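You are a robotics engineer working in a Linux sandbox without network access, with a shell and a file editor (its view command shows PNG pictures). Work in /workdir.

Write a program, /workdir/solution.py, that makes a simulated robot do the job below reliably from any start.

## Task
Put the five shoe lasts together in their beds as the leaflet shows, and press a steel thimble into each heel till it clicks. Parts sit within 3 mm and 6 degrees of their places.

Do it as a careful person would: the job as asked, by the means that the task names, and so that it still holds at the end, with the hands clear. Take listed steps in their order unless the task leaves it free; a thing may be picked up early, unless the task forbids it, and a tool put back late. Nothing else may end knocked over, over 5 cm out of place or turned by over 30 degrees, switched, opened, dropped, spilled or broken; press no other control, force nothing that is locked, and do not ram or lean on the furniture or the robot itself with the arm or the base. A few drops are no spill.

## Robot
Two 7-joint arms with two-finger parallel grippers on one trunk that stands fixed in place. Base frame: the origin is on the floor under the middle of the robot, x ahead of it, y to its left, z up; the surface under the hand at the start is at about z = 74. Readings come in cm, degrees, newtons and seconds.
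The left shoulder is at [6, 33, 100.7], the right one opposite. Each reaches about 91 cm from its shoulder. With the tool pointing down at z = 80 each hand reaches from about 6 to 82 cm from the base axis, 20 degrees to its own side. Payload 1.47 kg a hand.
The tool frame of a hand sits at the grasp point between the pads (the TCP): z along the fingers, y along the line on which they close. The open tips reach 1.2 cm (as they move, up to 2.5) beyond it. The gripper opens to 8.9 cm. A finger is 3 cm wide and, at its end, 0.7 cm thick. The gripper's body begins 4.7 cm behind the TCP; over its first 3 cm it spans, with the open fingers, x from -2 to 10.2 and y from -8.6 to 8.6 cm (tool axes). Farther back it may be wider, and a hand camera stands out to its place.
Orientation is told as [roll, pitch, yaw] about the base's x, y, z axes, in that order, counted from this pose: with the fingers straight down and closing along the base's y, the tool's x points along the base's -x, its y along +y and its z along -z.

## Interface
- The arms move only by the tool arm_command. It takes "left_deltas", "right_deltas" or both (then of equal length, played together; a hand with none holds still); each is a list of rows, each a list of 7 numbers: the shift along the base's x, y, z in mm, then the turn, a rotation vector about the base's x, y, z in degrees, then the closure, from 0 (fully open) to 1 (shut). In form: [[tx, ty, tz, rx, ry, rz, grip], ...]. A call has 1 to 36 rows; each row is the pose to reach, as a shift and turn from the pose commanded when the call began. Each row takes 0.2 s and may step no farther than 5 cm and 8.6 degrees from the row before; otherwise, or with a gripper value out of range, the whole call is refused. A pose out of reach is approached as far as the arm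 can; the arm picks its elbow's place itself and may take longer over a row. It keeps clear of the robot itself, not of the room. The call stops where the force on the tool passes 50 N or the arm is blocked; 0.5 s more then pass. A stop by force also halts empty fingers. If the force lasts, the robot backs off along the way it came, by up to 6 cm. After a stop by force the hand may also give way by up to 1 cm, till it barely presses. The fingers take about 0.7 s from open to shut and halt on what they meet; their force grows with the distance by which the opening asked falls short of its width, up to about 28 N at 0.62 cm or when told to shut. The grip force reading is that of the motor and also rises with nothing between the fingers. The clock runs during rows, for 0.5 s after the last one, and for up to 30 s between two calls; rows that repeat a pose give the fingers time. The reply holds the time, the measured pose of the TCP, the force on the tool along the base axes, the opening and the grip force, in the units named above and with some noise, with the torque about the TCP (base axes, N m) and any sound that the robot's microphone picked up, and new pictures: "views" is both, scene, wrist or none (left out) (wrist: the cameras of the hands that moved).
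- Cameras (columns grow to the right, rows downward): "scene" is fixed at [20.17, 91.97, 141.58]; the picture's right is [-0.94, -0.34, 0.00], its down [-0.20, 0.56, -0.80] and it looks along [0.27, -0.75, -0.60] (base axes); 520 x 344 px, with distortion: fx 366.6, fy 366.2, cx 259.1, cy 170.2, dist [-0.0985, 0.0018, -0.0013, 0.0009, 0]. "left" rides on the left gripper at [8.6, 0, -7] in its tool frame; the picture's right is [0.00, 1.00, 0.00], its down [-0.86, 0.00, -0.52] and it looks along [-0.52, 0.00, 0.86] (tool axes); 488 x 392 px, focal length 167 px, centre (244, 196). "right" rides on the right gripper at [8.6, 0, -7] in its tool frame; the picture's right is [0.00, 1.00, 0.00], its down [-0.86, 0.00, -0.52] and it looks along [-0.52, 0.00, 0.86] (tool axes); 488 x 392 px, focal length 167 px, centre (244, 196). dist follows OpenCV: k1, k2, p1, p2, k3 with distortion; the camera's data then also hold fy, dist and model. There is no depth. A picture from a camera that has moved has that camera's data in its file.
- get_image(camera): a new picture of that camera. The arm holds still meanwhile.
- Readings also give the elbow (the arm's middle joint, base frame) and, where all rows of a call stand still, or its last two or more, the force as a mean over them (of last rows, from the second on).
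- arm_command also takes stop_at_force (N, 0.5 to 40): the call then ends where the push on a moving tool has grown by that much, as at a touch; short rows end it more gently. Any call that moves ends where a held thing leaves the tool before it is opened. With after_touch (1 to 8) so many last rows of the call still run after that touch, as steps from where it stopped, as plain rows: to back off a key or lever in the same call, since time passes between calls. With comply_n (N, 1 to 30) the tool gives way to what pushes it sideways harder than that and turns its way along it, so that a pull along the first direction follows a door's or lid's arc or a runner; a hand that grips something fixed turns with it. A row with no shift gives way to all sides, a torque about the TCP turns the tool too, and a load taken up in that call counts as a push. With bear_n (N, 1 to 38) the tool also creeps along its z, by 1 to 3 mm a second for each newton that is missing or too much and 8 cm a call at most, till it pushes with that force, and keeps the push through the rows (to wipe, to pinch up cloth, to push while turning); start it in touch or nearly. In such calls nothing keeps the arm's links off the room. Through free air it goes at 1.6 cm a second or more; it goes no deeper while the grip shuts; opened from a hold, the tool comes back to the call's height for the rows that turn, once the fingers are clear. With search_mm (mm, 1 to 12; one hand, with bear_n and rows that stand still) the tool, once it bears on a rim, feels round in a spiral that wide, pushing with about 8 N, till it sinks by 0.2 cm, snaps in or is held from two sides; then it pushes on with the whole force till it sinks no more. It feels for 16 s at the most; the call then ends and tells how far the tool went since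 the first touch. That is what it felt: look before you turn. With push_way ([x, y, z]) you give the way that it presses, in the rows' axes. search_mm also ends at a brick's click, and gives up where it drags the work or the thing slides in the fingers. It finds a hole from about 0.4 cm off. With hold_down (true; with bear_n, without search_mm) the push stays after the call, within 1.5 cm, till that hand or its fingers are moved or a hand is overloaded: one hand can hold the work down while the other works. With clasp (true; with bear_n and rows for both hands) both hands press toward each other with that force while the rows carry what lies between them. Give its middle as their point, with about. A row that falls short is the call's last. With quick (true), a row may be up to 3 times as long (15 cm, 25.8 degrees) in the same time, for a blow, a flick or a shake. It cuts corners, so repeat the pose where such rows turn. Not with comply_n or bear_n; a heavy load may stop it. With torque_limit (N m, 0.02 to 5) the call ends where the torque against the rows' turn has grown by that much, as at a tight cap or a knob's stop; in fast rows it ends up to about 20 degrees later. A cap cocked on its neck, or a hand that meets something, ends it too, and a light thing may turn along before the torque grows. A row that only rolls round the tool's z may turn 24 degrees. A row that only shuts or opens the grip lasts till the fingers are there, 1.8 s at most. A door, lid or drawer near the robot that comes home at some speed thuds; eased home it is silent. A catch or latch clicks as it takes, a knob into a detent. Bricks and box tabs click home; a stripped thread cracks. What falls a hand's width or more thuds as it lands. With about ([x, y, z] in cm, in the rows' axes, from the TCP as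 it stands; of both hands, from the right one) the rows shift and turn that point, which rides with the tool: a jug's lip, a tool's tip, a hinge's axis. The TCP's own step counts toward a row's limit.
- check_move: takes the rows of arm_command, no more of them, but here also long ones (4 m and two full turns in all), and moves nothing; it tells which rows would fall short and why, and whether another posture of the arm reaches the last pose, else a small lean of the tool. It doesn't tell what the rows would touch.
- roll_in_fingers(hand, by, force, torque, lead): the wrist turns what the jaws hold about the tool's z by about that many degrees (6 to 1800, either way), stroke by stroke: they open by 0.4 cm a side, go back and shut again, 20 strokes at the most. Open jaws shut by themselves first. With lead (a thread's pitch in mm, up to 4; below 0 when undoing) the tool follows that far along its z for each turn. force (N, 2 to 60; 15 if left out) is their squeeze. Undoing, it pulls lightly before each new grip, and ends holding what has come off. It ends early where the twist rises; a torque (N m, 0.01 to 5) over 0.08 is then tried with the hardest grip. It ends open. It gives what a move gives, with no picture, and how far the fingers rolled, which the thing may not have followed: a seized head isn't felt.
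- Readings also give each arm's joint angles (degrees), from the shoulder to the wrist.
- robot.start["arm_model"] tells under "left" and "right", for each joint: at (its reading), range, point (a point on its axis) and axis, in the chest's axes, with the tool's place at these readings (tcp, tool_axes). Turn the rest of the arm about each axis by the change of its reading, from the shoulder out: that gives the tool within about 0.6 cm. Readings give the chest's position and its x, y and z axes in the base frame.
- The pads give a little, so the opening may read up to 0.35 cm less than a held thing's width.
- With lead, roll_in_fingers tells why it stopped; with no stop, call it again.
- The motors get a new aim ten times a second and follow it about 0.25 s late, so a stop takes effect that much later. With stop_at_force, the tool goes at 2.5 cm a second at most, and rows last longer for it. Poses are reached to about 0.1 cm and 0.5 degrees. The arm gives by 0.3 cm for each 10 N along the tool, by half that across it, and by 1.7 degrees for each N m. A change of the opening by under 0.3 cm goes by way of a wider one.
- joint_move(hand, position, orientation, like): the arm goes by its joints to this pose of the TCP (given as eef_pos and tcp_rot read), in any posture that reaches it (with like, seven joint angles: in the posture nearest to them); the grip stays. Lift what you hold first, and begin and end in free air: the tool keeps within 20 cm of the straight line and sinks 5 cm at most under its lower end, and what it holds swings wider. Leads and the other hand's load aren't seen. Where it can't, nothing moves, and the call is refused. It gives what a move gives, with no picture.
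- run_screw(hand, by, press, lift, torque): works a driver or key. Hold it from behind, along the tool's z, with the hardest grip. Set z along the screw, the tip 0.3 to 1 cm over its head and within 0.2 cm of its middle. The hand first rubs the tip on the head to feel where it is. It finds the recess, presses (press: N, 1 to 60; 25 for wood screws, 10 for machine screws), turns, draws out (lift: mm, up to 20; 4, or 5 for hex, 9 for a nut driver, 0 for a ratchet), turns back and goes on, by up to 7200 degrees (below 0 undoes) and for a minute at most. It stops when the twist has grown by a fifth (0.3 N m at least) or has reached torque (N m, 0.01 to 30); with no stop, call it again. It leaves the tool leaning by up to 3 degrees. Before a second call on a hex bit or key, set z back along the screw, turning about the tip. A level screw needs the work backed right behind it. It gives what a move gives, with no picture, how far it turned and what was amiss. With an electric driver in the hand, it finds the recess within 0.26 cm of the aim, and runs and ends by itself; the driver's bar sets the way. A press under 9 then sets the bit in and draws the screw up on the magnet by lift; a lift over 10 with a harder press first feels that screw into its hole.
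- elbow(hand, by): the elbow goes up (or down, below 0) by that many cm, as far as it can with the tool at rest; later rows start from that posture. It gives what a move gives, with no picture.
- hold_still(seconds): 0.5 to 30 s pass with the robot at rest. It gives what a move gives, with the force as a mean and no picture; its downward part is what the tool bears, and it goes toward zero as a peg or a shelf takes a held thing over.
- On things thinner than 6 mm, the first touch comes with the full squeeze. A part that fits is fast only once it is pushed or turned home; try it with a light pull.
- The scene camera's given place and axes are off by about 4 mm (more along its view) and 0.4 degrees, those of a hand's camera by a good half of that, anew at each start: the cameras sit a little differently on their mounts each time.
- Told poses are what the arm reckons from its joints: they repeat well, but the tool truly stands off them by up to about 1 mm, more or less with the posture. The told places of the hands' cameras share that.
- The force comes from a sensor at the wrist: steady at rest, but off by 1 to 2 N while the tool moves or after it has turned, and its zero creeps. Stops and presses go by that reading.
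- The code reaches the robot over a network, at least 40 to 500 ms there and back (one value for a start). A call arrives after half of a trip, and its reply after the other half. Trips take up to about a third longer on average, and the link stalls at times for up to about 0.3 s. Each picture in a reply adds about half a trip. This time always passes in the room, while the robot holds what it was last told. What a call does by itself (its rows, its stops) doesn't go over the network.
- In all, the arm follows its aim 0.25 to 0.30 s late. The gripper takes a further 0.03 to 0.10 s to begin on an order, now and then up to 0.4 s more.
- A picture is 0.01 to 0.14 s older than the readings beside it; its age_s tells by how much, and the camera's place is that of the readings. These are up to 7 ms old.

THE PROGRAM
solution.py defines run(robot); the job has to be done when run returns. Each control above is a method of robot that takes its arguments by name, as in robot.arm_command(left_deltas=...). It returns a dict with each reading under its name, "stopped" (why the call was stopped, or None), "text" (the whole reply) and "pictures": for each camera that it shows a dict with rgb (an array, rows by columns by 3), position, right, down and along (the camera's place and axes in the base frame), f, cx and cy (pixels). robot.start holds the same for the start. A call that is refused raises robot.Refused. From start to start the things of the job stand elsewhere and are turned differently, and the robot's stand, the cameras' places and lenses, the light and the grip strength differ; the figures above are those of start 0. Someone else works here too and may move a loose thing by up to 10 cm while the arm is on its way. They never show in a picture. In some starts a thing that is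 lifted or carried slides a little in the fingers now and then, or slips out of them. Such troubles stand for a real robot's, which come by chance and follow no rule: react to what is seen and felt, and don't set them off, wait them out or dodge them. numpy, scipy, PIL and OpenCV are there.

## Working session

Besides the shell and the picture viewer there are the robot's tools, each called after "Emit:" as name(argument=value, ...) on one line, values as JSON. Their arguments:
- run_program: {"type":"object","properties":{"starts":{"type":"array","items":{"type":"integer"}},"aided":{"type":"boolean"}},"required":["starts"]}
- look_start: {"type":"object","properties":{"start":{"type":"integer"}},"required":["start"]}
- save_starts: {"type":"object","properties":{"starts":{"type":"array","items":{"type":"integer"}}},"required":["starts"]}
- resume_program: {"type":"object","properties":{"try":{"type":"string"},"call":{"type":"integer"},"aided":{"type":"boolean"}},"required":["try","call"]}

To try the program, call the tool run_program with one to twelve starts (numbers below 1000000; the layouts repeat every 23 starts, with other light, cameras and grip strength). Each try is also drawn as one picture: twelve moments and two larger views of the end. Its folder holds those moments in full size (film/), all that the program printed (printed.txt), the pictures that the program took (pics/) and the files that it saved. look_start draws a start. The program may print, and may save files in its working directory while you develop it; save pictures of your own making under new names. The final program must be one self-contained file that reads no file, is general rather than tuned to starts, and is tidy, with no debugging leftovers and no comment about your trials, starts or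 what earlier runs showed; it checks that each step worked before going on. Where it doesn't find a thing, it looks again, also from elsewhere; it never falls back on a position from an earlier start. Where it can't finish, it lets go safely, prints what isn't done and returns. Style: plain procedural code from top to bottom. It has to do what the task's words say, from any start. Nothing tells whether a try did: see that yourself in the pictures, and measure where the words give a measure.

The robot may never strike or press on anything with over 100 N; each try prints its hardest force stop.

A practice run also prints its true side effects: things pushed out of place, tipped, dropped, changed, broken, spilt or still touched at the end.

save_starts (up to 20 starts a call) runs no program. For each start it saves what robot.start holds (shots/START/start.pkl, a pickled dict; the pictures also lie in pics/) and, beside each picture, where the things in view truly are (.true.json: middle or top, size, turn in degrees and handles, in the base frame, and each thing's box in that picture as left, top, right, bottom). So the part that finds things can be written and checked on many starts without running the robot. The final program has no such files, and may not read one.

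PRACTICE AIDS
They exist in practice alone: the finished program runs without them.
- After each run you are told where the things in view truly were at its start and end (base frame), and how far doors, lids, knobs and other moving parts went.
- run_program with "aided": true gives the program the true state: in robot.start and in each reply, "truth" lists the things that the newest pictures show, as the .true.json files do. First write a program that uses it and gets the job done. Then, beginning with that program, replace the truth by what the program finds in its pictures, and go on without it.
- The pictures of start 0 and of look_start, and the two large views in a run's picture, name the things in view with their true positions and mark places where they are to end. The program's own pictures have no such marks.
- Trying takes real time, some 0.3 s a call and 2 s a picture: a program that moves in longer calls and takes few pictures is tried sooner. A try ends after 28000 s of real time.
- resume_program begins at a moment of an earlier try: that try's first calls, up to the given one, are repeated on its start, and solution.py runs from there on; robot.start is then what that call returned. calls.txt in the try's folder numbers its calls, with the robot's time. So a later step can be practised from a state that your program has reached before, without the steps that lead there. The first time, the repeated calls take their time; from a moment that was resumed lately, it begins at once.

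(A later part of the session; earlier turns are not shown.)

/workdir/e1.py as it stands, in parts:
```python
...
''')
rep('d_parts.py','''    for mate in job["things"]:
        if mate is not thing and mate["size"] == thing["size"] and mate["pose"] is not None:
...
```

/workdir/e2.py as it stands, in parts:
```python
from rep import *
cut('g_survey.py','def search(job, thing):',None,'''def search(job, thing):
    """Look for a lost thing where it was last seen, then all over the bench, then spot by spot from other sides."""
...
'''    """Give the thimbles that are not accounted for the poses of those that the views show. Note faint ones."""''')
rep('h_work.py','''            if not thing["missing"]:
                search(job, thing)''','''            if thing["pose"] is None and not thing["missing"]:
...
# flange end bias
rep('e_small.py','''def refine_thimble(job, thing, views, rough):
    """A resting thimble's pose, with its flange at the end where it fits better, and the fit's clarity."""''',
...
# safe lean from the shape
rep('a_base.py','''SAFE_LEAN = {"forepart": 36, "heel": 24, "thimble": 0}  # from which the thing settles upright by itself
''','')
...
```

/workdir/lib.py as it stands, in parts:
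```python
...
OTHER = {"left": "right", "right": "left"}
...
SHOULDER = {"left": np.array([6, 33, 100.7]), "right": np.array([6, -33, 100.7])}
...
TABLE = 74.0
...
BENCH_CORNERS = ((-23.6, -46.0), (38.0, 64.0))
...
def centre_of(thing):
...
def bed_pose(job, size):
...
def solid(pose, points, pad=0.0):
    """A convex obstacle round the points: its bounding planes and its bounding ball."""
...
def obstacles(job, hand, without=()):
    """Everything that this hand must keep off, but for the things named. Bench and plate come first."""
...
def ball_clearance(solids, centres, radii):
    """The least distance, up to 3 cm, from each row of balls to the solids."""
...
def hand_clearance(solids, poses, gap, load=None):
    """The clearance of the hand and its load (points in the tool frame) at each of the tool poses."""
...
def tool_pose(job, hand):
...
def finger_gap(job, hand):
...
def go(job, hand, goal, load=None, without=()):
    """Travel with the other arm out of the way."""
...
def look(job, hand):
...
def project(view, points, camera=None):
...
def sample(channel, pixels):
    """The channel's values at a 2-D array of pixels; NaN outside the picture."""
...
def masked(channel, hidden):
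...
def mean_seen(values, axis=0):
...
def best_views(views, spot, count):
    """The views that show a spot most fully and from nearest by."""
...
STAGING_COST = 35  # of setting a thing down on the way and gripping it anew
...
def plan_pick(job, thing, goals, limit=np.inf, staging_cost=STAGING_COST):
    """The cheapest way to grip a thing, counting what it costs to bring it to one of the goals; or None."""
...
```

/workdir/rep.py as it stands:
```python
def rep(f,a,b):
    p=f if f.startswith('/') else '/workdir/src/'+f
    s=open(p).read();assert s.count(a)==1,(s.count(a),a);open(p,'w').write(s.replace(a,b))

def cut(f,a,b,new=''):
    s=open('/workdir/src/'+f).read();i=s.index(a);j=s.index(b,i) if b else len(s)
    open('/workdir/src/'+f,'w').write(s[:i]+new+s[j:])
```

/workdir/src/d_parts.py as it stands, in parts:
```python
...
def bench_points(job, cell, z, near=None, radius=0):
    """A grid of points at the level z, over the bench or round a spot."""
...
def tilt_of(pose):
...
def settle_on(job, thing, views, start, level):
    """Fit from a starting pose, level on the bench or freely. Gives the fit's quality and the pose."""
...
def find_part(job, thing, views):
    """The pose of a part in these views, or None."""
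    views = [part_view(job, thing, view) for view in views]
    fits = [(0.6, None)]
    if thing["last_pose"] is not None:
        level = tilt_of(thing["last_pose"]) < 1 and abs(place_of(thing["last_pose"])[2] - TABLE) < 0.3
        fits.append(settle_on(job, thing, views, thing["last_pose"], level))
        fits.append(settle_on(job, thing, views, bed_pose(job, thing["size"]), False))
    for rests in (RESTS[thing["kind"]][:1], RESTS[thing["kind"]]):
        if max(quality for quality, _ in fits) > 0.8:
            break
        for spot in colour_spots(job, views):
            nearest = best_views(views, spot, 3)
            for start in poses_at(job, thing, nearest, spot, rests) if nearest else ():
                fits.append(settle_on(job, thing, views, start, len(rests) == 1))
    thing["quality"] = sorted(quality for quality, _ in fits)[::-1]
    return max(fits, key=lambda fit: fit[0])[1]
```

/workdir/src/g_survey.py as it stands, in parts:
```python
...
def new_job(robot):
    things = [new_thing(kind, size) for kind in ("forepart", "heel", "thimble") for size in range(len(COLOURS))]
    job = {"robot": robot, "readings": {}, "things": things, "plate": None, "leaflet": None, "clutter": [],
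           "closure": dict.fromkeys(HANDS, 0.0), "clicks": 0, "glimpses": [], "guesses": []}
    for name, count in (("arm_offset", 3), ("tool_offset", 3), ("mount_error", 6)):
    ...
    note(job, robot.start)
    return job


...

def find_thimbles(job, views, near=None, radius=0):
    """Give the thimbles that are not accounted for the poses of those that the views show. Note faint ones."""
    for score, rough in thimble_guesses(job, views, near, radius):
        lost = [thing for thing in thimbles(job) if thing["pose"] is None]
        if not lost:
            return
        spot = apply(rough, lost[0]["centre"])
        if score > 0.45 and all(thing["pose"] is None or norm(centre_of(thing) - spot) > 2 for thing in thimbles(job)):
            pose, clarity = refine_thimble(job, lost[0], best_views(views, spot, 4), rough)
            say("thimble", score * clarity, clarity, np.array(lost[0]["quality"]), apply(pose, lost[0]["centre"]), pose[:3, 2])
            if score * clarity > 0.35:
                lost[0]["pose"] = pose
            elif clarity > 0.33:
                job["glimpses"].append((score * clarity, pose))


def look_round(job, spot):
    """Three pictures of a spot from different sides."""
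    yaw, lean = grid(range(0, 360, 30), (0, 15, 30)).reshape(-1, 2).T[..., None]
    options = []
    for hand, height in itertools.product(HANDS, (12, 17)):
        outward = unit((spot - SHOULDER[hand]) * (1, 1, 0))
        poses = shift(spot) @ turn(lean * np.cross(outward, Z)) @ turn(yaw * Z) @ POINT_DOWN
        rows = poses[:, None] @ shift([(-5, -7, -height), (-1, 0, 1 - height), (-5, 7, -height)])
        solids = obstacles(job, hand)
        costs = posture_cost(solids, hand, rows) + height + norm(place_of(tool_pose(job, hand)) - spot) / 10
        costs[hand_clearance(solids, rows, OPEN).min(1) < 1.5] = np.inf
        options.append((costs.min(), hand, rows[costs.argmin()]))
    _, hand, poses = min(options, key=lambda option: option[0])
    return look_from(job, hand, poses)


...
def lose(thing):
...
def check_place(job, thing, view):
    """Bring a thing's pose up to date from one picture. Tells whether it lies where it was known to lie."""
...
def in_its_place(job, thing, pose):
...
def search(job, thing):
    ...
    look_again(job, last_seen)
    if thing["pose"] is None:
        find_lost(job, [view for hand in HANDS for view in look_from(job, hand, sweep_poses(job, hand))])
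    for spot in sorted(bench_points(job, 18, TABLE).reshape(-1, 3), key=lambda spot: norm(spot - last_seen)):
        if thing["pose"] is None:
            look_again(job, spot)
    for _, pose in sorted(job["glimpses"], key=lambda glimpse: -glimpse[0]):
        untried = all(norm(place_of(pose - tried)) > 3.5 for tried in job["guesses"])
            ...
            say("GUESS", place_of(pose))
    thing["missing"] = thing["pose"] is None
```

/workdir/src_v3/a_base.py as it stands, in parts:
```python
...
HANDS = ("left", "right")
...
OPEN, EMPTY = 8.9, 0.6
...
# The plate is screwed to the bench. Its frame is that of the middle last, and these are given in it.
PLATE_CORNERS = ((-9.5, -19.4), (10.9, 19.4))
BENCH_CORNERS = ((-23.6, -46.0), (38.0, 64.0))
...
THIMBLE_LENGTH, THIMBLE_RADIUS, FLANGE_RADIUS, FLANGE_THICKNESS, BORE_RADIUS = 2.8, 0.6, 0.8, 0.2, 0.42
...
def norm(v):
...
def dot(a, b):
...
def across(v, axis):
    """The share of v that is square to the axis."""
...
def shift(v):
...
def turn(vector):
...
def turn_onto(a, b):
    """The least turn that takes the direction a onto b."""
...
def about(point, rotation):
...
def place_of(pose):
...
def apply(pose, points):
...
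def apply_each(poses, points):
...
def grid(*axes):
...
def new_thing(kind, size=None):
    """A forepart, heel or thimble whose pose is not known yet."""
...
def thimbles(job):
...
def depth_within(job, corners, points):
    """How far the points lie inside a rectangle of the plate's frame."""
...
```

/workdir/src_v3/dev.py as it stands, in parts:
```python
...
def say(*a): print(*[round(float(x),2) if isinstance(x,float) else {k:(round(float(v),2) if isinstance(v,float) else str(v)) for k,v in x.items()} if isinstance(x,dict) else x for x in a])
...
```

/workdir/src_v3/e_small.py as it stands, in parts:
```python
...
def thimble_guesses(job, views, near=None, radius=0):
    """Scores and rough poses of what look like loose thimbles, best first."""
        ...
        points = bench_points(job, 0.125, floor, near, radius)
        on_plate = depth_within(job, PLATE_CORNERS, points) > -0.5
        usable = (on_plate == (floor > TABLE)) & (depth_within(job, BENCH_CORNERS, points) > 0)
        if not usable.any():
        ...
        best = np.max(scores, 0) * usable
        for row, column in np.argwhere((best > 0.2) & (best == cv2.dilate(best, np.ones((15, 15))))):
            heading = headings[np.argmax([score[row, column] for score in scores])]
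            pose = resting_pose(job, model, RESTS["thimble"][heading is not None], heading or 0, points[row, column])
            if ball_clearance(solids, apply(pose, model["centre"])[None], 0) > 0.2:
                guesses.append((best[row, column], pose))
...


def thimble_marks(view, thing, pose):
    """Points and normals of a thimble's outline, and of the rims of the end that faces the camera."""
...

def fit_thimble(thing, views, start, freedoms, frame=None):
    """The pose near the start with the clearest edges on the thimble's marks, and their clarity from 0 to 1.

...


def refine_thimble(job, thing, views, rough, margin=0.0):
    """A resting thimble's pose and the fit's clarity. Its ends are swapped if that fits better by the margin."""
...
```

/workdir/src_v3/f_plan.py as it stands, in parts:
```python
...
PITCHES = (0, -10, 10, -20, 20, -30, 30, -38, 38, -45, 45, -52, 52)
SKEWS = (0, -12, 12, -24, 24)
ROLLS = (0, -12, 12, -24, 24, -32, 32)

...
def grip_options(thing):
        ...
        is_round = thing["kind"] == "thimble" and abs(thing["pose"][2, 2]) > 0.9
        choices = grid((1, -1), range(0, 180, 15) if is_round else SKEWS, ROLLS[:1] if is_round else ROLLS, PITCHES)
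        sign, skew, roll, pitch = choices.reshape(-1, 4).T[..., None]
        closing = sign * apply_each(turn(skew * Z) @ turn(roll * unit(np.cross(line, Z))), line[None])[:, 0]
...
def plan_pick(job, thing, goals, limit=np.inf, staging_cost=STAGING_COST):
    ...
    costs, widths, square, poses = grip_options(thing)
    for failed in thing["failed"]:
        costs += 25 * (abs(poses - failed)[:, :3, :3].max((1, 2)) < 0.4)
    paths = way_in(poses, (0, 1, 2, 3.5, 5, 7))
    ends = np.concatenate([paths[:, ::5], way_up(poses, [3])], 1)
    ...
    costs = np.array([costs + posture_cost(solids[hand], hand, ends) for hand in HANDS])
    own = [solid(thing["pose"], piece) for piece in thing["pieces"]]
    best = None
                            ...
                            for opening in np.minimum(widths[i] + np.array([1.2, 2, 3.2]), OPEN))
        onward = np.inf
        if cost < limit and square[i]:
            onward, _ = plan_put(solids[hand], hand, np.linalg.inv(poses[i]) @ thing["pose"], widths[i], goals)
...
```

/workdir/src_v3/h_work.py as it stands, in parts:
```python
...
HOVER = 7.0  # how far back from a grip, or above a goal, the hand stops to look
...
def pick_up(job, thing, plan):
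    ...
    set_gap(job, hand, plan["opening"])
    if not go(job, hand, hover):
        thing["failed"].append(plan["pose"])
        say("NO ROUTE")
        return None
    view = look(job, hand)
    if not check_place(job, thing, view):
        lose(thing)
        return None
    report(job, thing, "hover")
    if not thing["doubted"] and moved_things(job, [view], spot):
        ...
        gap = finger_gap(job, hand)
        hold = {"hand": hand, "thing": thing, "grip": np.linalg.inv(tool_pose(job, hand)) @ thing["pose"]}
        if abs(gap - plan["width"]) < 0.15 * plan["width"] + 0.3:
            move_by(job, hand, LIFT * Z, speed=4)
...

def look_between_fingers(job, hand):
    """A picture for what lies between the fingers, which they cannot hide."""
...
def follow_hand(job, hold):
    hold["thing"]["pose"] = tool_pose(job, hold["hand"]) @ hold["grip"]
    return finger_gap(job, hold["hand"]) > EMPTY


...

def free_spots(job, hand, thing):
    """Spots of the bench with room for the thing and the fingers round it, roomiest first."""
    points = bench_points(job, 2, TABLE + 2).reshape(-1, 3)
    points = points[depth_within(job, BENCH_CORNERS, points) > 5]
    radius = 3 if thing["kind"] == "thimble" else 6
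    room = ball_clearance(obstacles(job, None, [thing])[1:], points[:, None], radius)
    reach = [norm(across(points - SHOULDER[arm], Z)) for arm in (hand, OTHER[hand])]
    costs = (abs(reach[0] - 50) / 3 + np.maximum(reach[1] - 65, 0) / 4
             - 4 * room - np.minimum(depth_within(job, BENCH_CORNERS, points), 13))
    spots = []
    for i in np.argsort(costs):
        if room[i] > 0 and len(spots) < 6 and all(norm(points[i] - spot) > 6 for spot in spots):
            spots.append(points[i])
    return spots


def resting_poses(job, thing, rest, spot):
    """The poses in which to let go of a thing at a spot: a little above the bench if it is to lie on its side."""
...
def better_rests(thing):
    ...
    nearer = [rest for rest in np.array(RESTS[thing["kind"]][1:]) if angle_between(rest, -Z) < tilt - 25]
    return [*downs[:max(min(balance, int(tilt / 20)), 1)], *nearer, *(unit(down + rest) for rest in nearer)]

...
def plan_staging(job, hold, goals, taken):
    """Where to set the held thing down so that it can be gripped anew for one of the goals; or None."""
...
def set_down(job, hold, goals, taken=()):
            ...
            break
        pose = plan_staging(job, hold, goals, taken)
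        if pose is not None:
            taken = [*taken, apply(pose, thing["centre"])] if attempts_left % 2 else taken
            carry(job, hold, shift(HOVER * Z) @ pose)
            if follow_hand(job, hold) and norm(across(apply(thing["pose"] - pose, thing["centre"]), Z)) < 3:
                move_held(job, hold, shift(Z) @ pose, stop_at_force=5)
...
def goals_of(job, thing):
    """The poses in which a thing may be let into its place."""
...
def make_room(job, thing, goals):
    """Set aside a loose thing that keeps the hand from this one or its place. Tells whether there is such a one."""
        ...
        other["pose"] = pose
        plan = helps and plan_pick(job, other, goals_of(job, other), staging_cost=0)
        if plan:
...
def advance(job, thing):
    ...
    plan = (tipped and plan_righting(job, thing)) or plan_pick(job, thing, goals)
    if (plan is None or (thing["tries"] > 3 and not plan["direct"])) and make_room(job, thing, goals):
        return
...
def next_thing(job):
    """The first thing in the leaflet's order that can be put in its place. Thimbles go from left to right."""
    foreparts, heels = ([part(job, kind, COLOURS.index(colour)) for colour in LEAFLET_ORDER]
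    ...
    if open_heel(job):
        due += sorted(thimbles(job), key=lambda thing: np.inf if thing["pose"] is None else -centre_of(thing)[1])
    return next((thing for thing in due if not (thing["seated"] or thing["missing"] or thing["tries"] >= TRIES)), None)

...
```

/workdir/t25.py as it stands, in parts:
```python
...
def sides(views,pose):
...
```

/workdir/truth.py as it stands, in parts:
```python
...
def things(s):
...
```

View /workdir/v/a.png

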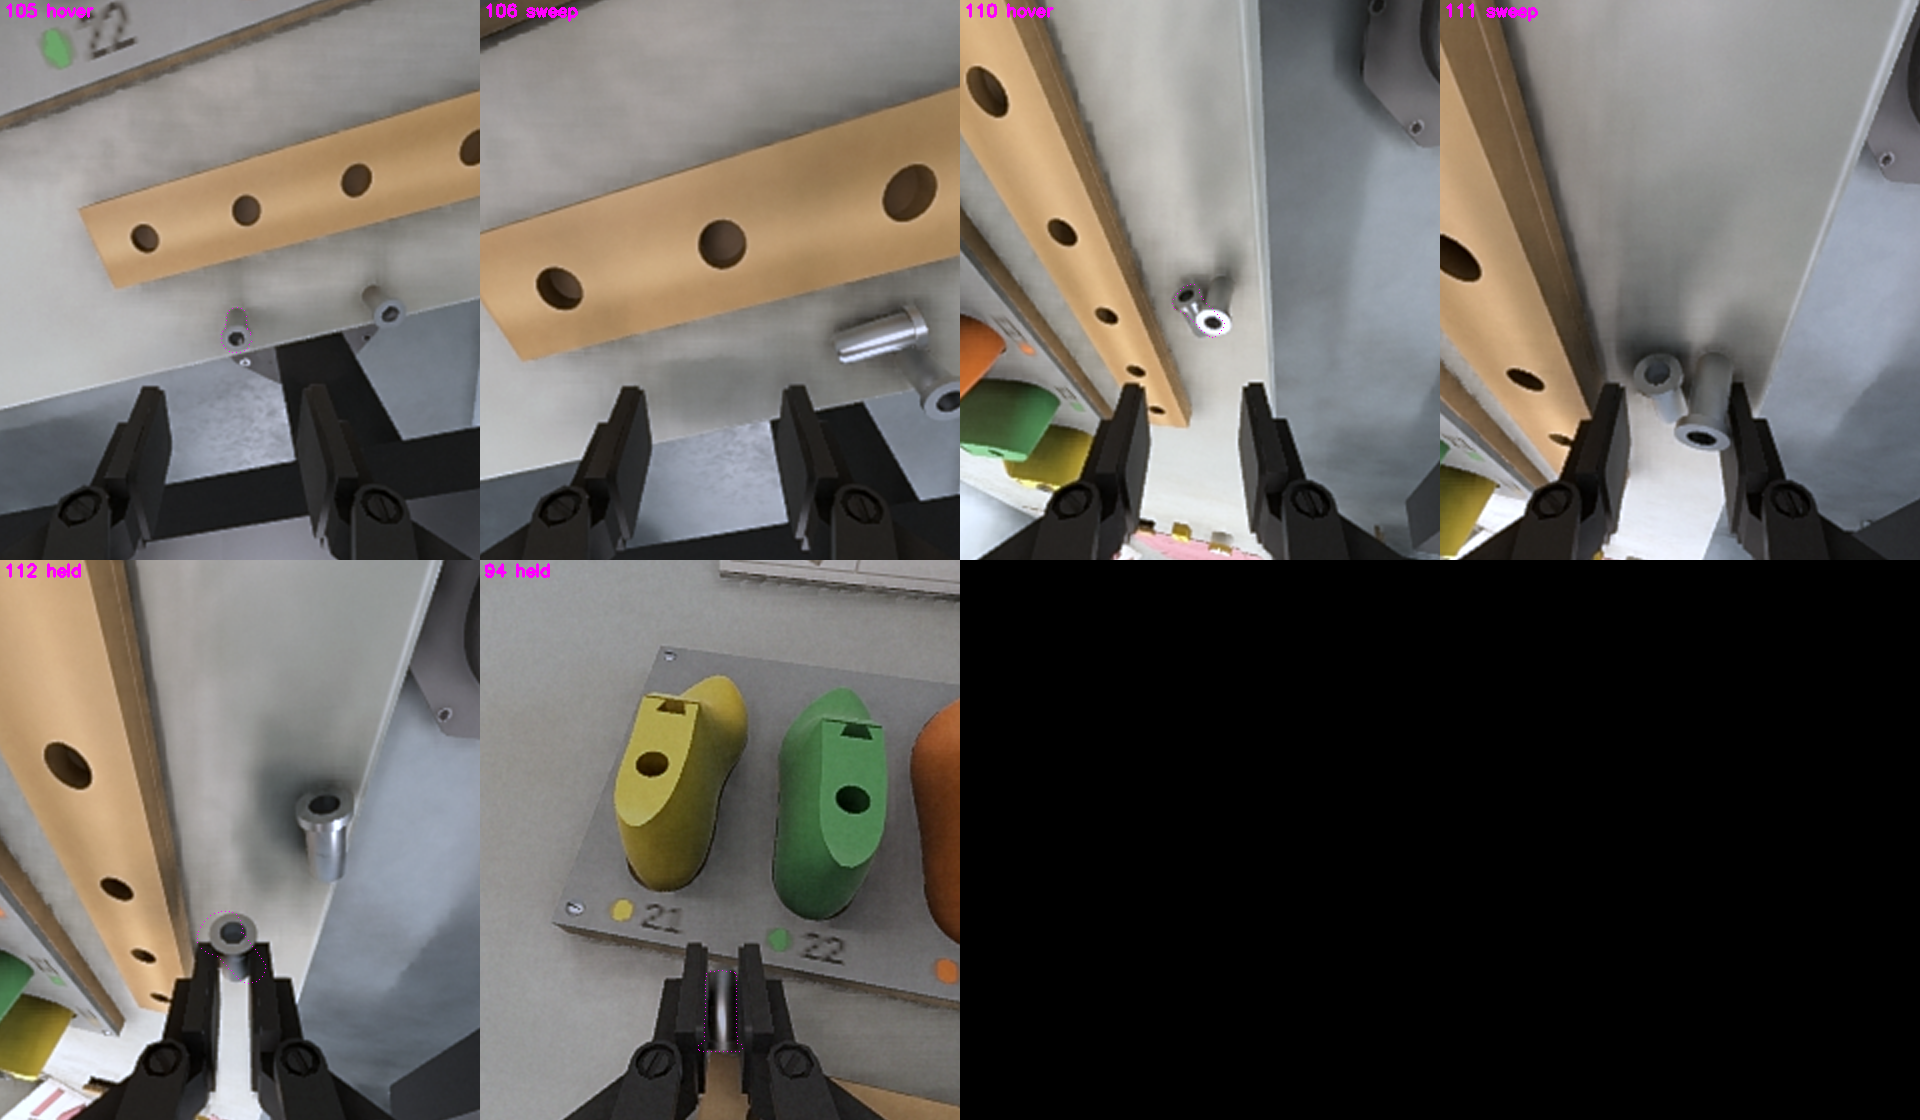

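```bash
cd /workdir && python - <<'E'
from rep import *
rep('a_base.py','PLATE_CORNERS = ((-9.5, -19.4), (10.9, 19.4))','PLATE_CORNERS = ((-9.2, -19.25), (10.95, 19.25))')
rep('e_small.py','''depth_within(job, PLATE_CORNERS, points) > -0.5
''','''depth_within(job, PLATE_CORNERS, points) > 0
''')
rep('e_small.py','''model["centre"])[None], 0) > 0.2:''','''model["centre"])[None], 0) > 0.1:''')
cut('e_small.py','def fit_thimble','def refine_thimble','''def edge_clarity(view, thing, pose, poses):
    """For each of the poses near a pose, how clear an edge lies on each of a thimble's marks; and their bearings."""
    if "slopes" not in view:
        level = cv2.GaussianBlur(np.log(view["image"] + 20), (0, 0), 0.6)
        level = np.dstack([level.mean(2), 2 * (level[..., 2] - level[..., 1])])
        view["slopes"] = np.dstack(np.gradient(level, axis=(1, 0)))
    points, normals = thimble_marks(view, thing, pose)
    seen = sample(masked(view["slopes"], view["hidden"][..., None]), project(view, apply_each(poses, points)))
    square, whole = norm(seen[..., :2] * normals[:, :1] + seen[..., 2:] * normals[:, 1:]) ** 2, dot(seen, seen)
    foot, top = project(view, apply(pose, [0 * Z, THIMBLE_LENGTH * Z])) @ (1, -1j)
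    return ((1.5 * square - 0.5 * whole) / (whole + 0.04 * np.sqrt(whole) + 1e-9),
            np.angle(normals @ (1, 1j) * (top - foot), deg=True))


def fit_thimble(thing, views, start, freedoms, frame=None):
    """The pose near the start with the clearest edges on the thimble's marks, and their clarity from 0 to 1.

    Each freedom is the largest change (shifts and turns in the given frame) to try along one direction."""
    frame = shift(apply(start, thing["centre"])) if frame is None else frame
    values, pose, clarity = np.zeros(6), start, 0
    for scale, count in ((1, 15), (0.2, 7), (0.06, 7)):
        tries = grid(*[np.linspace(-scale, scale, count)] * len(freedoms)).reshape(-1, len(freedoms))
        tries = values + tries @ np.array(freedoms, float)
        poses = frame @ shift(tries[:, :3]) @ turn(tries[:, 3:]) @ np.linalg.inv(frame) @ start
        scores = mean_seen(np.concatenate([edge_clarity(view, thing, pose, poses)[0] for view in views], 1), 1)
        values, pose, clarity = tries[scores.argmax()], poses[scores.argmax()], scores.max()
    return pose, clarity


def faintest_side(thing, views, pose):
    """The clarity of the faintest of a thimble's four sides. Strips and shadows, which have no ends, get little."""
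    clarity, bearings = (np.hstack(column) for column in zip(*[edge_clarity(view, thing, pose, pose[None])
                                                               for view in views]))
    return min(mean_seen(clarity[0, np.cos(np.radians(bearings - side)) > 0.8]) for side in (0, 90, 180, 270))


''')
rep('g_survey.py',', "glimpses": [], "guesses": []}',', "glimpses": []}')
cut('g_survey.py','def find_thimbles','def look_round','''def find_thimbles(job, views, near=None, radius=0):
    """Give the thimbles that are not accounted for the poses of those that the views show. Note faint ones."""
    model, sightings = new_thing("thimble"), []
    for score, rough in thimble_guesses(job, views, near, radius):
        spot = apply(rough, model["centre"])
        nearest = best_views(views, spot, 4)
        if nearest and is_news(job, rough):
            pose, _ = refine_thimble(job, model, nearest, rough)
            misses = sum(norm(place_of(grip) - spot) < 3.5 for thing in thimbles(job) for _, grip in thing["failed"])
            sightings.append((score * faintest_side(model, nearest, pose) * 0.75 ** misses, pose))
            say("thimble", sightings[-1][0], score, np.array(model["quality"]), apply(pose, model["centre"]), pose[:3, 2])
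    job["glimpses"] += sightings
    take_sightings(job, sightings, 0.19)


def is_news(job, pose):
    """Whether no thimble is known to lie at this pose."""
    return all(thing["pose"] is None or norm(apply(thing["pose"] - pose, thing["centre"])) > 1.15
               for thing in thimbles(job))


def take_sightings(job, sightings, least):
    for worth, pose in sorted(sightings, key=lambda sighting: -sighting[0]):
        lost = [thing for thing in thimbles(job) if thing["pose"] is None]
        if lost and worth > least and is_news(job, pose):
            lost[0]["pose"] = pose


''')
cut('g_survey.py','''    for _, pose in sorted(job["glimpses"]''','''    thing["missing"] = thing["pose"] is None''','''    if thing["pose"] is None:
        take_sightings(job, job["glimpses"], 0.08)
        say("GUESS", thing["pose"])
''')
rep('e_small.py','np.argwhere((best > 0.2) & (best == cv2.dilate(best, np.ones((15, 15)))))','np.argwhere((best > 0.35) & (best == cv2.dilate(best, np.ones((15, 15)))))')
# planner
rep('f_plan.py','''SKEWS = (0, -12, 12, -24, 24)
ROLLS = (0, -12, 12, -24, 24, -32, 32)''','''SKEWS = (0, -12, 12, -24, 24, -34, 34)
ROLLS = (0, -12, 12, -24, 24)''')
rep('f_plan.py','''        choices = grid((1, -1), range(0, 180, 15) if is_round else SKEWS, ROLLS[:1] if is_round else ROLLS, PITCHES)
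''','''        rolls = ROLLS[:1] if is_round else ROLLS[:3] if width < 3 else ROLLS
        choices = grid((1, -1), range(0, 180, 15) if is_round else SKEWS, rolls, PITCHES)
''')
rep('f_plan.py','''    for failed in thing["failed"]:
        costs += 25 * (abs(poses - failed)[:, :3, :3].max((1, 2)) < 0.4)
''','')
rep('f_plan.py','''    own = [solid(thing''','''    for hand, failed in thing["failed"]:
        costs[HANDS.index(hand)] += 25 * (abs(poses - failed) < (0.4, 0.4, 0.4, 4)).all((1, 2))
    own = [solid(thing''')
rep('f_plan.py','''        onward = np.inf
        if cost < limit and square[i]:''','''        if cost < limit and any(hand_clearance(solids[hand][2:], poses[i][None], gap)[0] < 0
                                for gap in np.arange(widths[i], opening, 1.0)):
            continue
        onward = np.inf
        if cost < limit and square[i]:''')
# work
rep('h_work.py','''    if not go(job, hand, hover):
        thing["failed"].append(plan["pose"])
        say("NO ROUTE")
        return None
    view = look(job, hand)
    if not check_place(job, thing, view):
        lose(thing)
        return None
''','''    view = go(job, hand, hover) and look(job, hand)
    if not (view and check_place(job, thing, view)):
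        say("NO HOVER", bool(view))
        thing["failed"].append((hand, plan["pose"]))
        lose(thing)
        return None
''')
rep('h_work.py','''    thing["failed"].append(plan["pose"])
    lose(thing)
    move_to''','''    thing["failed"].append((hand, plan["pose"]))
    lose(thing)
    move_to''')
rep('h_work.py','''        hold = {"hand": hand, "thing": thing, "grip": np.linalg.inv(tool_pose(job, hand)) @ thing["pose"]}
''','''        hold = new_hold(job, hand, thing)
''')
rep('h_work.py','''def look_between_fingers''','''def new_hold(job, hand, thing):
    """The hold on a thing that the fingers have just shut on. The pads turn a thimble square and centre it."""
    grip = np.linalg.inv(tool_pose(job, hand)) @ thing["pose"]
    if thing["kind"] == "thimble":
        middle, axis = apply(grip, thing["centre"]), grip[:3, 2]
        grip = shift(-middle[1] * Y) @ about(middle, turn_onto(axis, across(axis, Y))) @ grip
    return {"hand": hand, "thing": thing, "grip": grip, "origin": tool_pose(job, hand)}


def look_between_fingers''')
rep('h_work.py','''    hold["thing"]["pose"] = tool_pose(job, hold["hand"]) @ hold["grip"]
    return finger_gap(job, hold["hand"]) > EMPTY
''','''    """Tells whether the thing is still held. If it is not, its pose stays where it was last held."""
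    held = finger_gap(job, hold["hand"]) > EMPTY
    if held:
        hold["thing"]["pose"] = tool_pose(job, hold["hand"]) @ hold["grip"]
    return held
''')
E
grep -n "plan .* forepart" runs/023_start21/printed.txt | cut -c1-200; cat t6.py
```

```text
39:plan orange forepart {'cost': 108.0, 'hand': 'left', 'opening': 8.5, 'width': 5.3, 'square': 'False', 'direct': 'False'} [ 0.55  0.06 -0.83] [ 0.33 -0.93  0.15]
44:plan orange forepart {'cost': 145.14, 'hand': 'left', 'opening': 8.5, 'width': 5.3, 'square': 'False', 'direct': 'False'} [ 0.66 -0.17 -0.73] [-0.25  0.87 -0.42]
73:plan green forepart {'cost': 0.0, 'hand': 'left', 'opening': 8.36, 'width': 5.16, 'square': 'True', 'direct': 'True'} [ 0.  0. -1.] [ 0.24 -0.97 -0.  ]
91:plan yellow forepart {'cost': 58.86, 'hand': 'left', 'opening': 8.22, 'width': 5.02, 'square': 'False', 'direct': 'False'} [ 0.2  -0.46 -0.87] [ 0.35 -0.79  0.5 ]
103:plan yellow forepart {'cost': 2.92, 'hand': 'left', 'opening': 8.22, 'width': 5.02, 'square': 'True', 'direct': 'True'} [-0.  0. -1.] [0. 1. 0.]
121:plan red forepart {'cost': 32.63, 'hand': 'left', 'opening': 7.94, 'width': 4.74, 'square': 'True', 'direct': 'True'} [-0.14  0.1  -0.98] [-0.81  0.56  0.17]
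133:plan red forepart {'cost': 7.42, 'hand': 'left', 'opening': 8.78, 'width': 5.58, 'square': 'True', 'direct': 'True'} [ 0.   -0.34 -0.94] [-0.    0.94 -0.34]
152:plan blue forepart {'cost': 7.88, 'hand': 'left', 'opening': 8.64, 'width': 5.44, 'square': 'True', 'direct': 'True'} [ 0.12  0.13 -0.98] [0.67 0.72 0.17]
191:plan blue forepart {'cost': 38.29, 'hand': 'left', 'opening': 7.44, 'width': 5.44, 'square': 'True', 'direct': 'False'} [ 0.01 -0.28 -0.96] [ 0.78  0.6  -0.17]
203:plan blue forepart {'cost': 7.88, 'hand': 'left', 'opening': 8.64, 'width': 5.44, 'square': 'True', 'direct': 'True'} [ 0.17  0.   -0.98] [0.98 0.   0.17]
from off import *
from truth import things
import sys
def true_job(s):
    job=new_job(Fake(pickle.load(open(f'shots/{s}/start.pkl','rb'))));T=things(s);N={t['name'].replace(' last',''):t for t in T}
    V=[make_view(job,h,job['robot'].start['pictures'][h]) for h in HANDS]
    p=place_of(find_plate(V));job['plate']=shift((round((p[0]-47.6)/5)*5+47.6,round((p[1]-3)/5)*5+3,BED_FLOOR))
    L=[t for t in T if t['name']=='leaflet' and t['centre'][1]<40]
    job['leaflet']=shift((*L[0]['centre'][:2],74))@turn((L[0]['yaw']+90)*Z)@shift(-9.35*X) if L else job['plate']@shift((24,0,-1.2))
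    for th in job['things']:
        if th['name'] in N: th['pose']=true_pose(th,N[th['name']])
    b=N['thimble block'];job['clutter']=[solid(shift(b['centre'])@turn(b['yaw']*Z),box_corners((-12.5,-2,-.8),(12.5,2,.8)))]
    for x,hx,hy in((4.5,4.8,1.9),(-5.4,2.1,3.1),(-12.8,2.5,2.5)): job['clutter'].append(solid(job['plate']@shift((x,56,-1.2)),box_corners((-hx,-hy,0),(hx,hy,3.2))))
    for t in T:
        if 'steel' in t['name']:
            th=new_thing('thimble');th['pose']=resting_pose(job,th,RESTS['thimble'][int(t['tilt']>5)],{0:186,5:-12,16:193}.get(s,0),np.array(t['centre']));job['things'].append(th)
    return job
if __name__=='__main__':
  for s in map(int,sys.argv[1:]) if sys.argv[1:] else range(23):
    job=true_job(s);t0=time.time();out=[]
    for n,i in enumerate([2,1,0,4,3,7,6,5,9,8]+list(range(10,len(job['things'])))):
        th=job['things'][i]
        if th['kind']=='thimble': goals=np.concatenate([hole_pose(h)@shift(-.8*Z)@turn(np.outer(range(0,360,15),Z)) for h in job['things'][5:10]])
        else: goals=bed_pose(job,th['size'])[None]
        if th['pose'] is not None:
            p=plan_pick(job,th,goals)
            if p is None: out.append('%s NONE %s'%(th['name'],place_of(th['pose'])))
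            elif p['cost']>22: out.append('%s %s c%.0f t%.0f roll%.0f %s%s'%(th['name'],p['hand'][0],p['cost'],angle_between(p['pose'][:3,2],-Z),np.degrees(np.arcsin(p['pose'][2,1])),'D' if p['direct'] else 'STAGE','' if p['square'] else ' skew'))
        th['pose']=None if th['kind']=='thimble' else goals[0]
    print(s,place_of(job['plate'])[:2],round(time.time()-t0),'; '.join(out),flush=True)
```

```bash
cd /workdir && python - <<'E'
from rep import *
rep('g_survey.py','thing["centre"])) > 1.15','thing["centre"])) > 1.5')
cut('h_work.py','def free_spots','def resting_poses','''def free_spots(job, hand, thing):
    """Spots of the bench in this hand's reach with room for the thing and the fingers round it, best first."""
    points = bench_points(job, 1.5, TABLE + 2).reshape(-1, 3)
    solids = obstacles(job, None, [thing])[1:]
    radius = {"forepart": 5, "heel": 4, "thimble": 2.5}[thing["kind"]]
    room, more_room = (ball_clearance(solids, points[:, None], radius + extra) for extra in (0, 3))
    reach = [norm(across(points - SHOULDER[arm], Z)) for arm in (hand, OTHER[hand])]
    inside = depth_within(job, BENCH_CORNERS, points)
    costs = abs(reach[0] - 50) / 3 + np.maximum(reach[1] - 65, 0) / 4 - 3 * more_room - np.minimum(inside, 13)
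    usable, spots = (room > 0) & (reach[0] < 76) & (inside > 5), []
    for i in np.argsort(costs):
        if usable[i] and len(spots) < 7 and all(norm(points[i] - spot) > 6 for spot in spots):
            spots.append(points[i])
    return spots


''')
rep('h_work.py','max(min(balance, int(tilt / 20)), 1)','max(min(3 * balance // 4, int(tilt / 20)), 1)')
rep('h_work.py','''        pose = plan_staging(job, hold, goals, taken)
        if pose is not None:
''','''        pose = plan_staging(job, hold, goals, taken)
        if pose is None:
            thing["failed"].append((hand, hold["origin"]))
        else:
''')
rep('h_work.py','''plan_pick(job, other, goals_of(job, other), staging_cost=0)''','''plan_pick(job, other, goals_of(job, other), max(least - STAGING_COST, 30), staging_cost=0)''')
rep('h_work.py','''    if (plan is None or (thing["tries"] > 3 and not plan["direct"])) and make_room(job, thing, goals):''','''    hampered = plan is None or plan["cost"] > 75 or (thing["tries"] > 3 and not plan["direct"])
    if hampered and make_room(job, thing, goals):''')
rep('h_work.py','''Thimbles go from left to right."""''','''Thimbles that stand go first."""''')
rep('h_work.py','''        due += sorted(thimbles(job), key=lambda thing: np.inf if thing["pose"] is None else -centre_of(thing)[1])
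''','''        found = [thing for thing in thimbles(job) if thing["pose"] is not None]
        due += sorted(found, key=lambda thing: (tilt_of(thing["pose"]) > 35, -centre_of(thing)[1]))
''')
rep('d_parts.py','''        fits.append(settle_on(job, thing, views, thing["last_pose"], level))
        fits.append(settle_on(job, thing, views, bed_pose(job, thing["size"]), False))
''','''        for start, level in ((thing["last_pose"], level), (bed_pose(job, thing["size"]), False)):
            quality, pose = settle_on(job, thing, views, start, level)
            fits.append((quality if level or in_its_place(job, thing, pose) else 0.36 + 0.43 * quality, pose))
''')
E
python t6.py 2>&1 | cut -c1-250; for k in forepart heel thimble; do python t13.py $k | cut -c1-200 | tail -25; done
```

```text
0 [57.6  3. ] 17 thimble l c47 t0 roll0 STAGE
1 [62.6 -7. ] 10 yellow forepart l c60 t30 roll0 STAGE skew; red forepart l c35 t0 roll0 STAGE; blue forepart l c36 t10 roll0 STAGE
2 [62.6 -2. ] 12 yellow heel r c41 t20 roll0 STAGE
3 [67.6  8. ] 8 red forepart l c40 t20 roll0 STAGE; yellow heel r c97 t52 roll0 STAGE skew
4 [57.6  3. ] 12 
5 [67.6  8. ] 8 red forepart l c26 t10 roll0 D; orange heel r c46 t30 roll0 STAGE; green heel r c77 t52 roll0 STAGE skew; thimble r c64 t0 roll0 STAGE skew
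6 [62.6 -7. ] 11 red forepart l c35 t0 roll0 STAGE; blue forepart l c35 t0 roll0 STAGE
7 [57.6  8. ] 11 yellow heel r c36 t10 roll0 STAGE
8 [62.6  8. ] 12 yellow forepart l c35 t0 roll0 STAGE; red forepart l c23 t0 roll0 D; yellow heel r c35 t0 roll0 STAGE
9 [57.6  3. ] 15 
10 [57.6  3. ] 14 orange forepart l c22 t10 roll0 D
11 [62.6  8. ] 11 yellow forepart l c50 t20 roll0 STAGE skew; orange heel l c47 t30 roll0 STAGE; yellow heel r c36 t0 roll0 STAGE
12 [62.6  3. ] 9 red forepart l c35 t0 roll0 STAGE
13 [57.6 -2. ] 12 blue forepart l c36 t10 roll0 STAGE
14 [57.6 -7. ] 14 red forepart l c35 t0 roll0 STAGE; yellow heel r c88 t32 roll12 STAGE skew
15 [62.6  8. ] 12 blue forepart l c33 t10 roll0 D
16 [57.6  3. ] 15 thimble r c68 t0 roll0 STAGE skew
17 [62.6 -2. ] 10 
18 [62.6 -2. ] 12 red forepart l c36 t0 roll0 STAGE; orange heel l c25 t38 roll0 D
Traceback (most recent call last):
  File "/workdir/t6.py", line 20, in <module>
    job=true_job(s);t0=time.time();out=[]
  File "/workdir/t6.py", line 12, in true_job
    b=N['thimble block'];job['clutter']=[solid(shift(b['centre'])@turn(b['yaw']*Z),box_corners((-12.5,-2,-.8),(12.5,2,.8)))]
      ~^^^^^^^^^^^^^^^^^
KeyError: 'thimble block'
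forepart 1 [71.96 38.  ] 109 right c64 w2.4 sq1 lean52 roll-38 -> (array([ 0.23,  0.47, -0.85]), 31)  1s+2s
forepart 2 [59.23 38.  ] 145 right c51 w2.4 sq1 lean34 roll33 -> (array([ 0.12, -0.51, -0.85]), 32)  1s+1s
forepart 2 [ 49.73 -28.  ] 94 right c51 w2.4 sq1 lean34 roll33 -> (array([ 0.12, -0.51, -0.85]), 32)  1s+1s
forepart 2 [ 70.51 -28.  ] 175 right c51 w2.4 sq1 lean34 roll33 -> (array([ 0.12, -0.51, -0.85]), 32)  1s+1s
forepart 2 [ 79.27 -28.  ] 346 right c56 w2.4 sq1 lean38 roll-33 -> (array([ 0.12, -0.51, -0.85]), 32)  1s+1s
forepart 2 [ 69.54 -28.  ] 100 right c54 w2.4 sq1 lean53 roll33 -> (array([-0.88, -0.48, -0.  ]), 90)  0s+3s
forepart 2 [48.1 38. ] 349 right c51 w2.4 sq1 lean34 roll33 -> (array([ 0.12, -0.51, -0.85]), 32)  1s+1s
forepart 3 [ 61.61 -28.  ] 224 right c57 w5.4 sq1 lean45 roll0 -> (array([ 0.67, -0.  , -0.74]), 42)  1s+1s
forepart 3 [ 71.51 -28.  ] 221 right c57 w5.4 sq1 lean45 roll0 -> (array([ 0.67, -0.  , -0.74]), 42)  1s+1s
forepart 3 [ 76.86 -28.  ] 190 right c32 w4.6 sq1 lean10 roll0 -> (array([0.36, 0.73, 0.58]), 125)  1s+1s
forepart 3 [ 59.45 -28.  ] 22 right c32 w4.6 sq1 lean10 roll0 -> (array([0.36, 0.73, 0.58]), 125)  1s+1s
forepart 3 [66.37 38.  ] 213 right c74 w4.6 sq1 lean45 roll0 -> (array([ 0.52, -0.  , -0.85]), 31)  1s+1s
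forepart 3 [51.88 38.  ] 302 right c74 w4.6 sq1 lean45 roll0 -> (array([ 0.52, -0.  , -0.85]), 31)  1s+1s
forepart 4 [61.36 38.  ] 271 right c64 w4.6 sq1 lean25 roll-23 -> (array([-0.17,  0.07, -0.98]), 10)  1s+1s
forepart 4 [47.62 38.  ] 295 right c47 w4.6 sq1 lean49 roll-23 -> (array([-0., -0., -1.]), 0)  0s+0s
forepart 4 [67.96 38.  ] 69 right c48 w2.4 sq1 lean5 roll-5 -> (array([-0.48,  0.2 , -0.85]), 32)  1s+2s
forepart 4 [72.49 38.  ] 69 right c69 w4.6 sq1 lean25 roll-23 -> (array([-0.17,  0.07, -0.98]), 10)  0s+1s
forepart 4 [ 45.1 -28. ] 310 right c47 w4.6 sq1 lean49 roll23 -> (array([-0., -0., -1.]), 0)  0s+0s
forepart 4 [75.31 38.  ] 170 right c64 w4.6 sq1 lean25 roll-23 -> (array([-0.17,  0.07, -0.98]), 10)  0s+1s
forepart 5 [52.41 38.  ] 232 right c49 w4.6 sq1 lean52 roll29 -> (array([-0., -0., -1.]), 0)  0s+0s
forepart 5 [ 69.36 -28.  ] 301 right c26 w5.4 sq1 lean30 roll-29 -> (array([-0.46, -0.25, -0.85]), 32)  1s+1s
forepart 5 [ 52.71 -28.  ] 230 right c50 w4.6 sq1 lean46 roll29 -> (array([-0., -0., -1.]), 0)  0s+2s
forepart 5 [ 72.59 -28.  ] 347 right c49 w4.6 sq1 lean52 roll29 -> (array([-0., -0., -1.]), 0)  0s+0s
forepart 5 [ 47.72 -28.  ] 322 right c52 w4.6 sq1 lean34 roll29 -> (array([-0.16, -0.09, -0.98]), 10)  1s+1s
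forepart 5 [ 58.06 -28.  ] 212 right c50 w4.6 sq1 lean52 roll-29 -> (array([-0., -0., -1.]), 0)  0s+0s
heel 1 [61.45 38.  ] 52 right c48 w6.7 sq1 lean38 roll5 -> (array([-0., -0., -1.]), 0)  0s+1s
heel 1 [78.05 38.  ] 112 right c48 w6.7 sq1 lean38 roll5 -> (array([-0., -0., -1.]), 0)  0s+1s
heel 1 [ 58.09 -28.  ] 147 right c45 w6.7 sq1 lean30 roll5 -> (array([-0.01,  0.18, -0.98]), 10)  0s+1s
heel 1 [62.88 38.  ] 10 right c48 w6.7 sq1 lean38 roll5 -> (array([-0., -0., -1.]), 0)  0s+1s
heel 1 [70.63 38.  ] 119 right c48 w6.7 sq1 lean38 roll5 -> (array([-0., -0., -1.]), 0)  0s+1s
heel 1 [71.96 38.  ] 109 right c35 w6.7 sq1 lean45 roll-5 -> (array([-0.01,  0.18, -0.98]), 10)  1s+0s
heel 2 [59.23 38.  ] 145 right c48 w6.7 sq1 lean38 roll2 -> (array([-0., -0., -1.]), 0)  0s+1s
heel 2 [ 49.73 -28.  ] 94 right c53 w6.7 sq1 lean38 roll2 -> (array([-0., -0., -1.]), 0)  0s+1s
heel 2 [ 70.51 -28.  ] 175 right c54 w6.7 sq1 lean38 roll2 -> (array([-0., -0., -1.]), 0)  0s+1s
heel 2 [ 79.27 -28.  ] 346 right c54 w6.7 sq1 lean30 roll2 -> (array([ 0.01, -0.18, -0.98]), 10)  0s+1s
heel 2 [ 69.54 -28.  ] 100 pick c41 w6.7 sq1 lean2 roll2 -> (array([ 0.03, -0.98,  0.19]), 101)  1s+2s
heel 2 [48.1 38. ] 349 right c48 w6.7 sq1 lean38 roll2 -> (array([-0., -0., -1.]), 0)  0s+1s
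heel 3 [ 61.61 -28.  ] 224 right c40 w4.0 sq1 lean45 roll0 -> (array([-0., -0., -1.]), 0)  0s+0s
heel 3 [ 71.51 -28.  ] 221 right c40 w4.0 sq1 lean45 roll0 -> (array([-0., -0., -1.]), 0)  0s+0s
heel 3 [ 76.86 -28.  ] 190 right c32 w4.0 sq1 lean20 roll0 -> (array([ 0.36, -0.  , -0.93]), 21)  1s+0s
heel 3 [ 59.45 -28.  ] 22 right c58 w4.0 sq1 lean30 roll0 -> (array([-0., -0., -1.]), 0)  0s+1s
heel 3 [66.37 38.  ] 213 right c40 w4.0 sq1 lean45 roll0 -> (array([-0., -0., -1.]), 0)  0s+0s
heel 3 [51.88 38.  ] 302 right c40 w4.0 sq1 lean45 roll0 -> (array([-0., -0., -1.]), 0)  0s+0s
heel 4 [61.36 38.  ] 271 right c35 w6.7 sq1 lean20 roll0 -> (array([-0.08,  0.98,  0.19]), 101)  1s+3s
heel 4 [47.62 38.  ] 295 right c28 w6.7 sq1 lean38 roll0 -> (array([-0.08,  0.98,  0.19]), 101)  1s+3s
heel 4 [67.96 38.  ] 69 right c28 w6.7 sq1 lean45 roll0 -> (array([-0.08,  0.98,  0.19]), 101)  1s+3s
heel 4 [72.49 38.  ] 69 right c30 w6.7 sq1 lean52 roll0 -> (array([-0.08,  0.98,  0.19]), 101)  1s+3s
heel 4 [ 45.1 -28. ] 310 right c28 w6.7 sq1 lean38 roll0 -> (array([-0.08,  0.98,  0.19]), 101)  1s+2s
heel 4 [75.31 38.  ] 170 right c28 w6.7 sq1 lean38 roll0 -> (array([-0.08,  0.98,  0.19]), 101)  1s+3s
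thimble 1 [61.45 38.  ] 52 right c38 w1.6 sq1 lean30 roll0 -> (array([-0., -0., -1.]), 0)  0s+0s
thimble 1 [78.05 38.  ] 112 right c33 w1.6 sq1 lean45 roll0 -> (array([-0., -0., -1.]), 0)  0s+0s
thimble 1 [ 58.09 -28.  ] 147 right c34 w1.6 sq1 lean38 roll0 -> (array([-0., -0., -1.]), 0)  0s+0s
thimble 1 [62.88 38.  ] 10 right c45 w1.6 sq1 lean20 roll0 -> (array([-0., -0., -1.]), 0)  0s+0s
thimble 1 [70.63 38.  ] 119 right c33 w1.6 sq1 lean45 roll0 -> (array([-0., -0., -1.]), 0)  0s+0s
thimble 1 [71.96 38.  ] 109 right c33 w1.6 sq1 lean45 roll0 -> (array([-0., -0., -1.]), 0)  0s+0s
thimble 2 [59.23 38.  ] 145 right c18 w1.4 sq1 lean20 roll-0 -> (array([ 0.74, -0.  ,  0.68]), 133)  3s+6s
thimble 2 [ 49.73 -28.  ] 94 right c21 w1.4 sq1 lean20 roll-0 -> (array([ 0.74, -0.  ,  0.68]), 133)  3s+4s
thimble 2 [ 70.51 -28.  ] 175 right c21 w1.4 sq1 lean10 roll0 -> (array([ 0.74, -0.  ,  0.68]), 133)  3s+3s
thimble 2 [ 79.27 -28.  ] 346 right c18 w1.4 sq1 lean20 roll0 -> (array([ 0.74, -0.  ,  0.68]), 133)  1s+4s
thimble 2 [ 69.54 -28.  ] 100 right c18 w1.4 sq1 lean20 roll-0 -> (array([ 0.74, -0.  ,  0.68]), 133)  2s+4s
thimble 2 [48.1 38. ] 349 right c20 w1.4 sq1 lean20 roll-0 -> (array([ 0.74, -0.  ,  0.68]), 133)  3s+3s
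```

```bash
cd /workdir && python - <<'E'
from rep import *
rep('d_parts.py','''else 0.36 + 0.43 * quality, pose))''','''else min(quality, 0.3 + quality / 2), pose))''')
E
sed -n 30,50p runs/023_start21/printed.txt | cut -c1-200; python t6.py 20 21 22 2>&1 | cut -c1-250; python - <<'E'
from truth import things
import numpy as np
for s in range(23):
    out=[]
    for t in things(s):
        if 'last ' in t['name'] or 'steel' in t['name']:
            c=np.array(t['centre']);r=min(np.hypot(c[0]-6,c[1]-33),np.hypot(c[0]-6,c[1]+33))
            if r>77: out.append('%s %s r%.0f'%(t['name'],c[:2],r))
    print(s,out)
E
```

```text
thimble 0.13 0.22 [0.17 0.22] [66.97 17.85 76.42] [-0.97 -0.22  0.08]
thimble 0.19 0.34 [0.28 0.34] [60.86 -6.63 76.42] [-0.02 -1.    0.08]
thimble 0.16 0.31 [0.31 0.31] [61.39  0.21 76.42] [-0.36  0.93  0.08]
thimble 0.09 0.2 [0.2  0.18] [62.9  -5.6  76.42] [0.96 0.25 0.08]
thimble 0.22 0.38 [0.32 0.38] [58.74  3.17 76.42] [-0.05 -1.    0.08]
thimble 0.16 0.36 [0.35 0.36] [58.1  -7.89 74.72] [-0.42 -0.9   0.08]
thimble 0.18 0.35 [0.34 0.35] [57.93 21.79 76.42] [-0.05 -1.    0.08]
thimble 0.21 0.39 [0.39 0.38] [61.34 22.61 76.42] [-0.22  0.97  0.08]
thimble 0.36 0.42 [0.42 0.39] [58.81 22.34 76.42] [-0.05  1.    0.08]
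plan orange forepart {'cost': 108.0, 'hand': 'left', 'opening': 8.5, 'width': 5.3, 'square': 'False', 'direct': 'False'} [ 0.55  0.06 -0.83] [ 0.33 -0.93  0.15]
check orange forepart 0.89 [0.03 0.06 0.  ]
   [183] shot 76 hover orange forepart est-true [ 0.06 -0.04 -0.04] yaw 115.2/115 tilt 0.5/0 [88.0, 49.7, 76.7]
PICK FAILED None
   [195] shot 80 found orange forepart est-true [ 0.08 -0.04 -0.01] yaw 99.4/99 tilt 0.0/0 [91.0, 48.5, 76.7]
plan orange forepart {'cost': 145.14, 'hand': 'left', 'opening': 8.5, 'width': 5.3, 'square': 'False', 'direct': 'False'} [ 0.66 -0.17 -0.73] [-0.25  0.87 -0.42]
check orange forepart 0.81 [ 0.07 -0.16 -0.  ]
   [198] shot 81 hover orange forepart est-true [ 0.18 -0.19 -0.02] yaw 98.8/99 tilt 0.0/0 [91.0, 48.5, 76.7]
PICK FAILED None
   [211] shot 85 found orange forepart est-true [ 0.07 -0.04 -0.01] yaw 98.1/98 tilt 0.0/0 [92.3, 48.3, 76.7]
NO PLAN orange forepart
   [218] shot 88 found orange forepart est-true [ 0.08 -0.04 -0.01] yaw 98.0/98 tilt 0.0/0 [92.3, 48.3, 76.7]
Traceback (most recent call last):
  File "/workdir/t6.py", line 20, in <module>
    job=true_job(s);t0=time.time();out=[]
  File "/workdir/t6.py", line 12, in true_job
    b=N['thimble block'];job['clutter']=[solid(shift(b['centre'])@turn(b['yaw']*Z),box_corners((-12.5,-2,-.8),(12.5,2,.8)))]
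      ~^^^^^^^^^^^^^^^^^
KeyError: 'thimble block'
0 []
1 []
2 ['yellow last heel [79.2 -5.2] r78']
3 ['yellow last heel [85.5 -1.4] r86', 'red last forepart [83.1 39.4] r77', 'steel thimble [83.2  6.5] r82']
4 []
5 ['green last heel [ 89.3 -17.1] r85', 'orange last heel [83.5 -3.8] r83', 'steel thimble [83.4 15.1] r79']
6 []
7 []
8 []
9 []
10 []
11 ['orange last heel [79.7  4.3] r79', 'steel thimble [80.1 -4.6] r79']
12 ['green last heel [77.2  2. ] r78', 'steel thimble [79.6 -9.1] r77']
13 []
14 []
15 ['steel thimble [77.2 -0.2] r78']
16 []
17 []
18 ['orange last heel [78.8 -2.8] r79', 'steel thimble [ 82.1 -15.9] r78']
19 []
20 ['green last heel [79.9 -3.2] r80']
21 ['orange last forepart [88.  49.7] r84', 'blue last heel [ 85.9 -20.6] r81']
22 []
```

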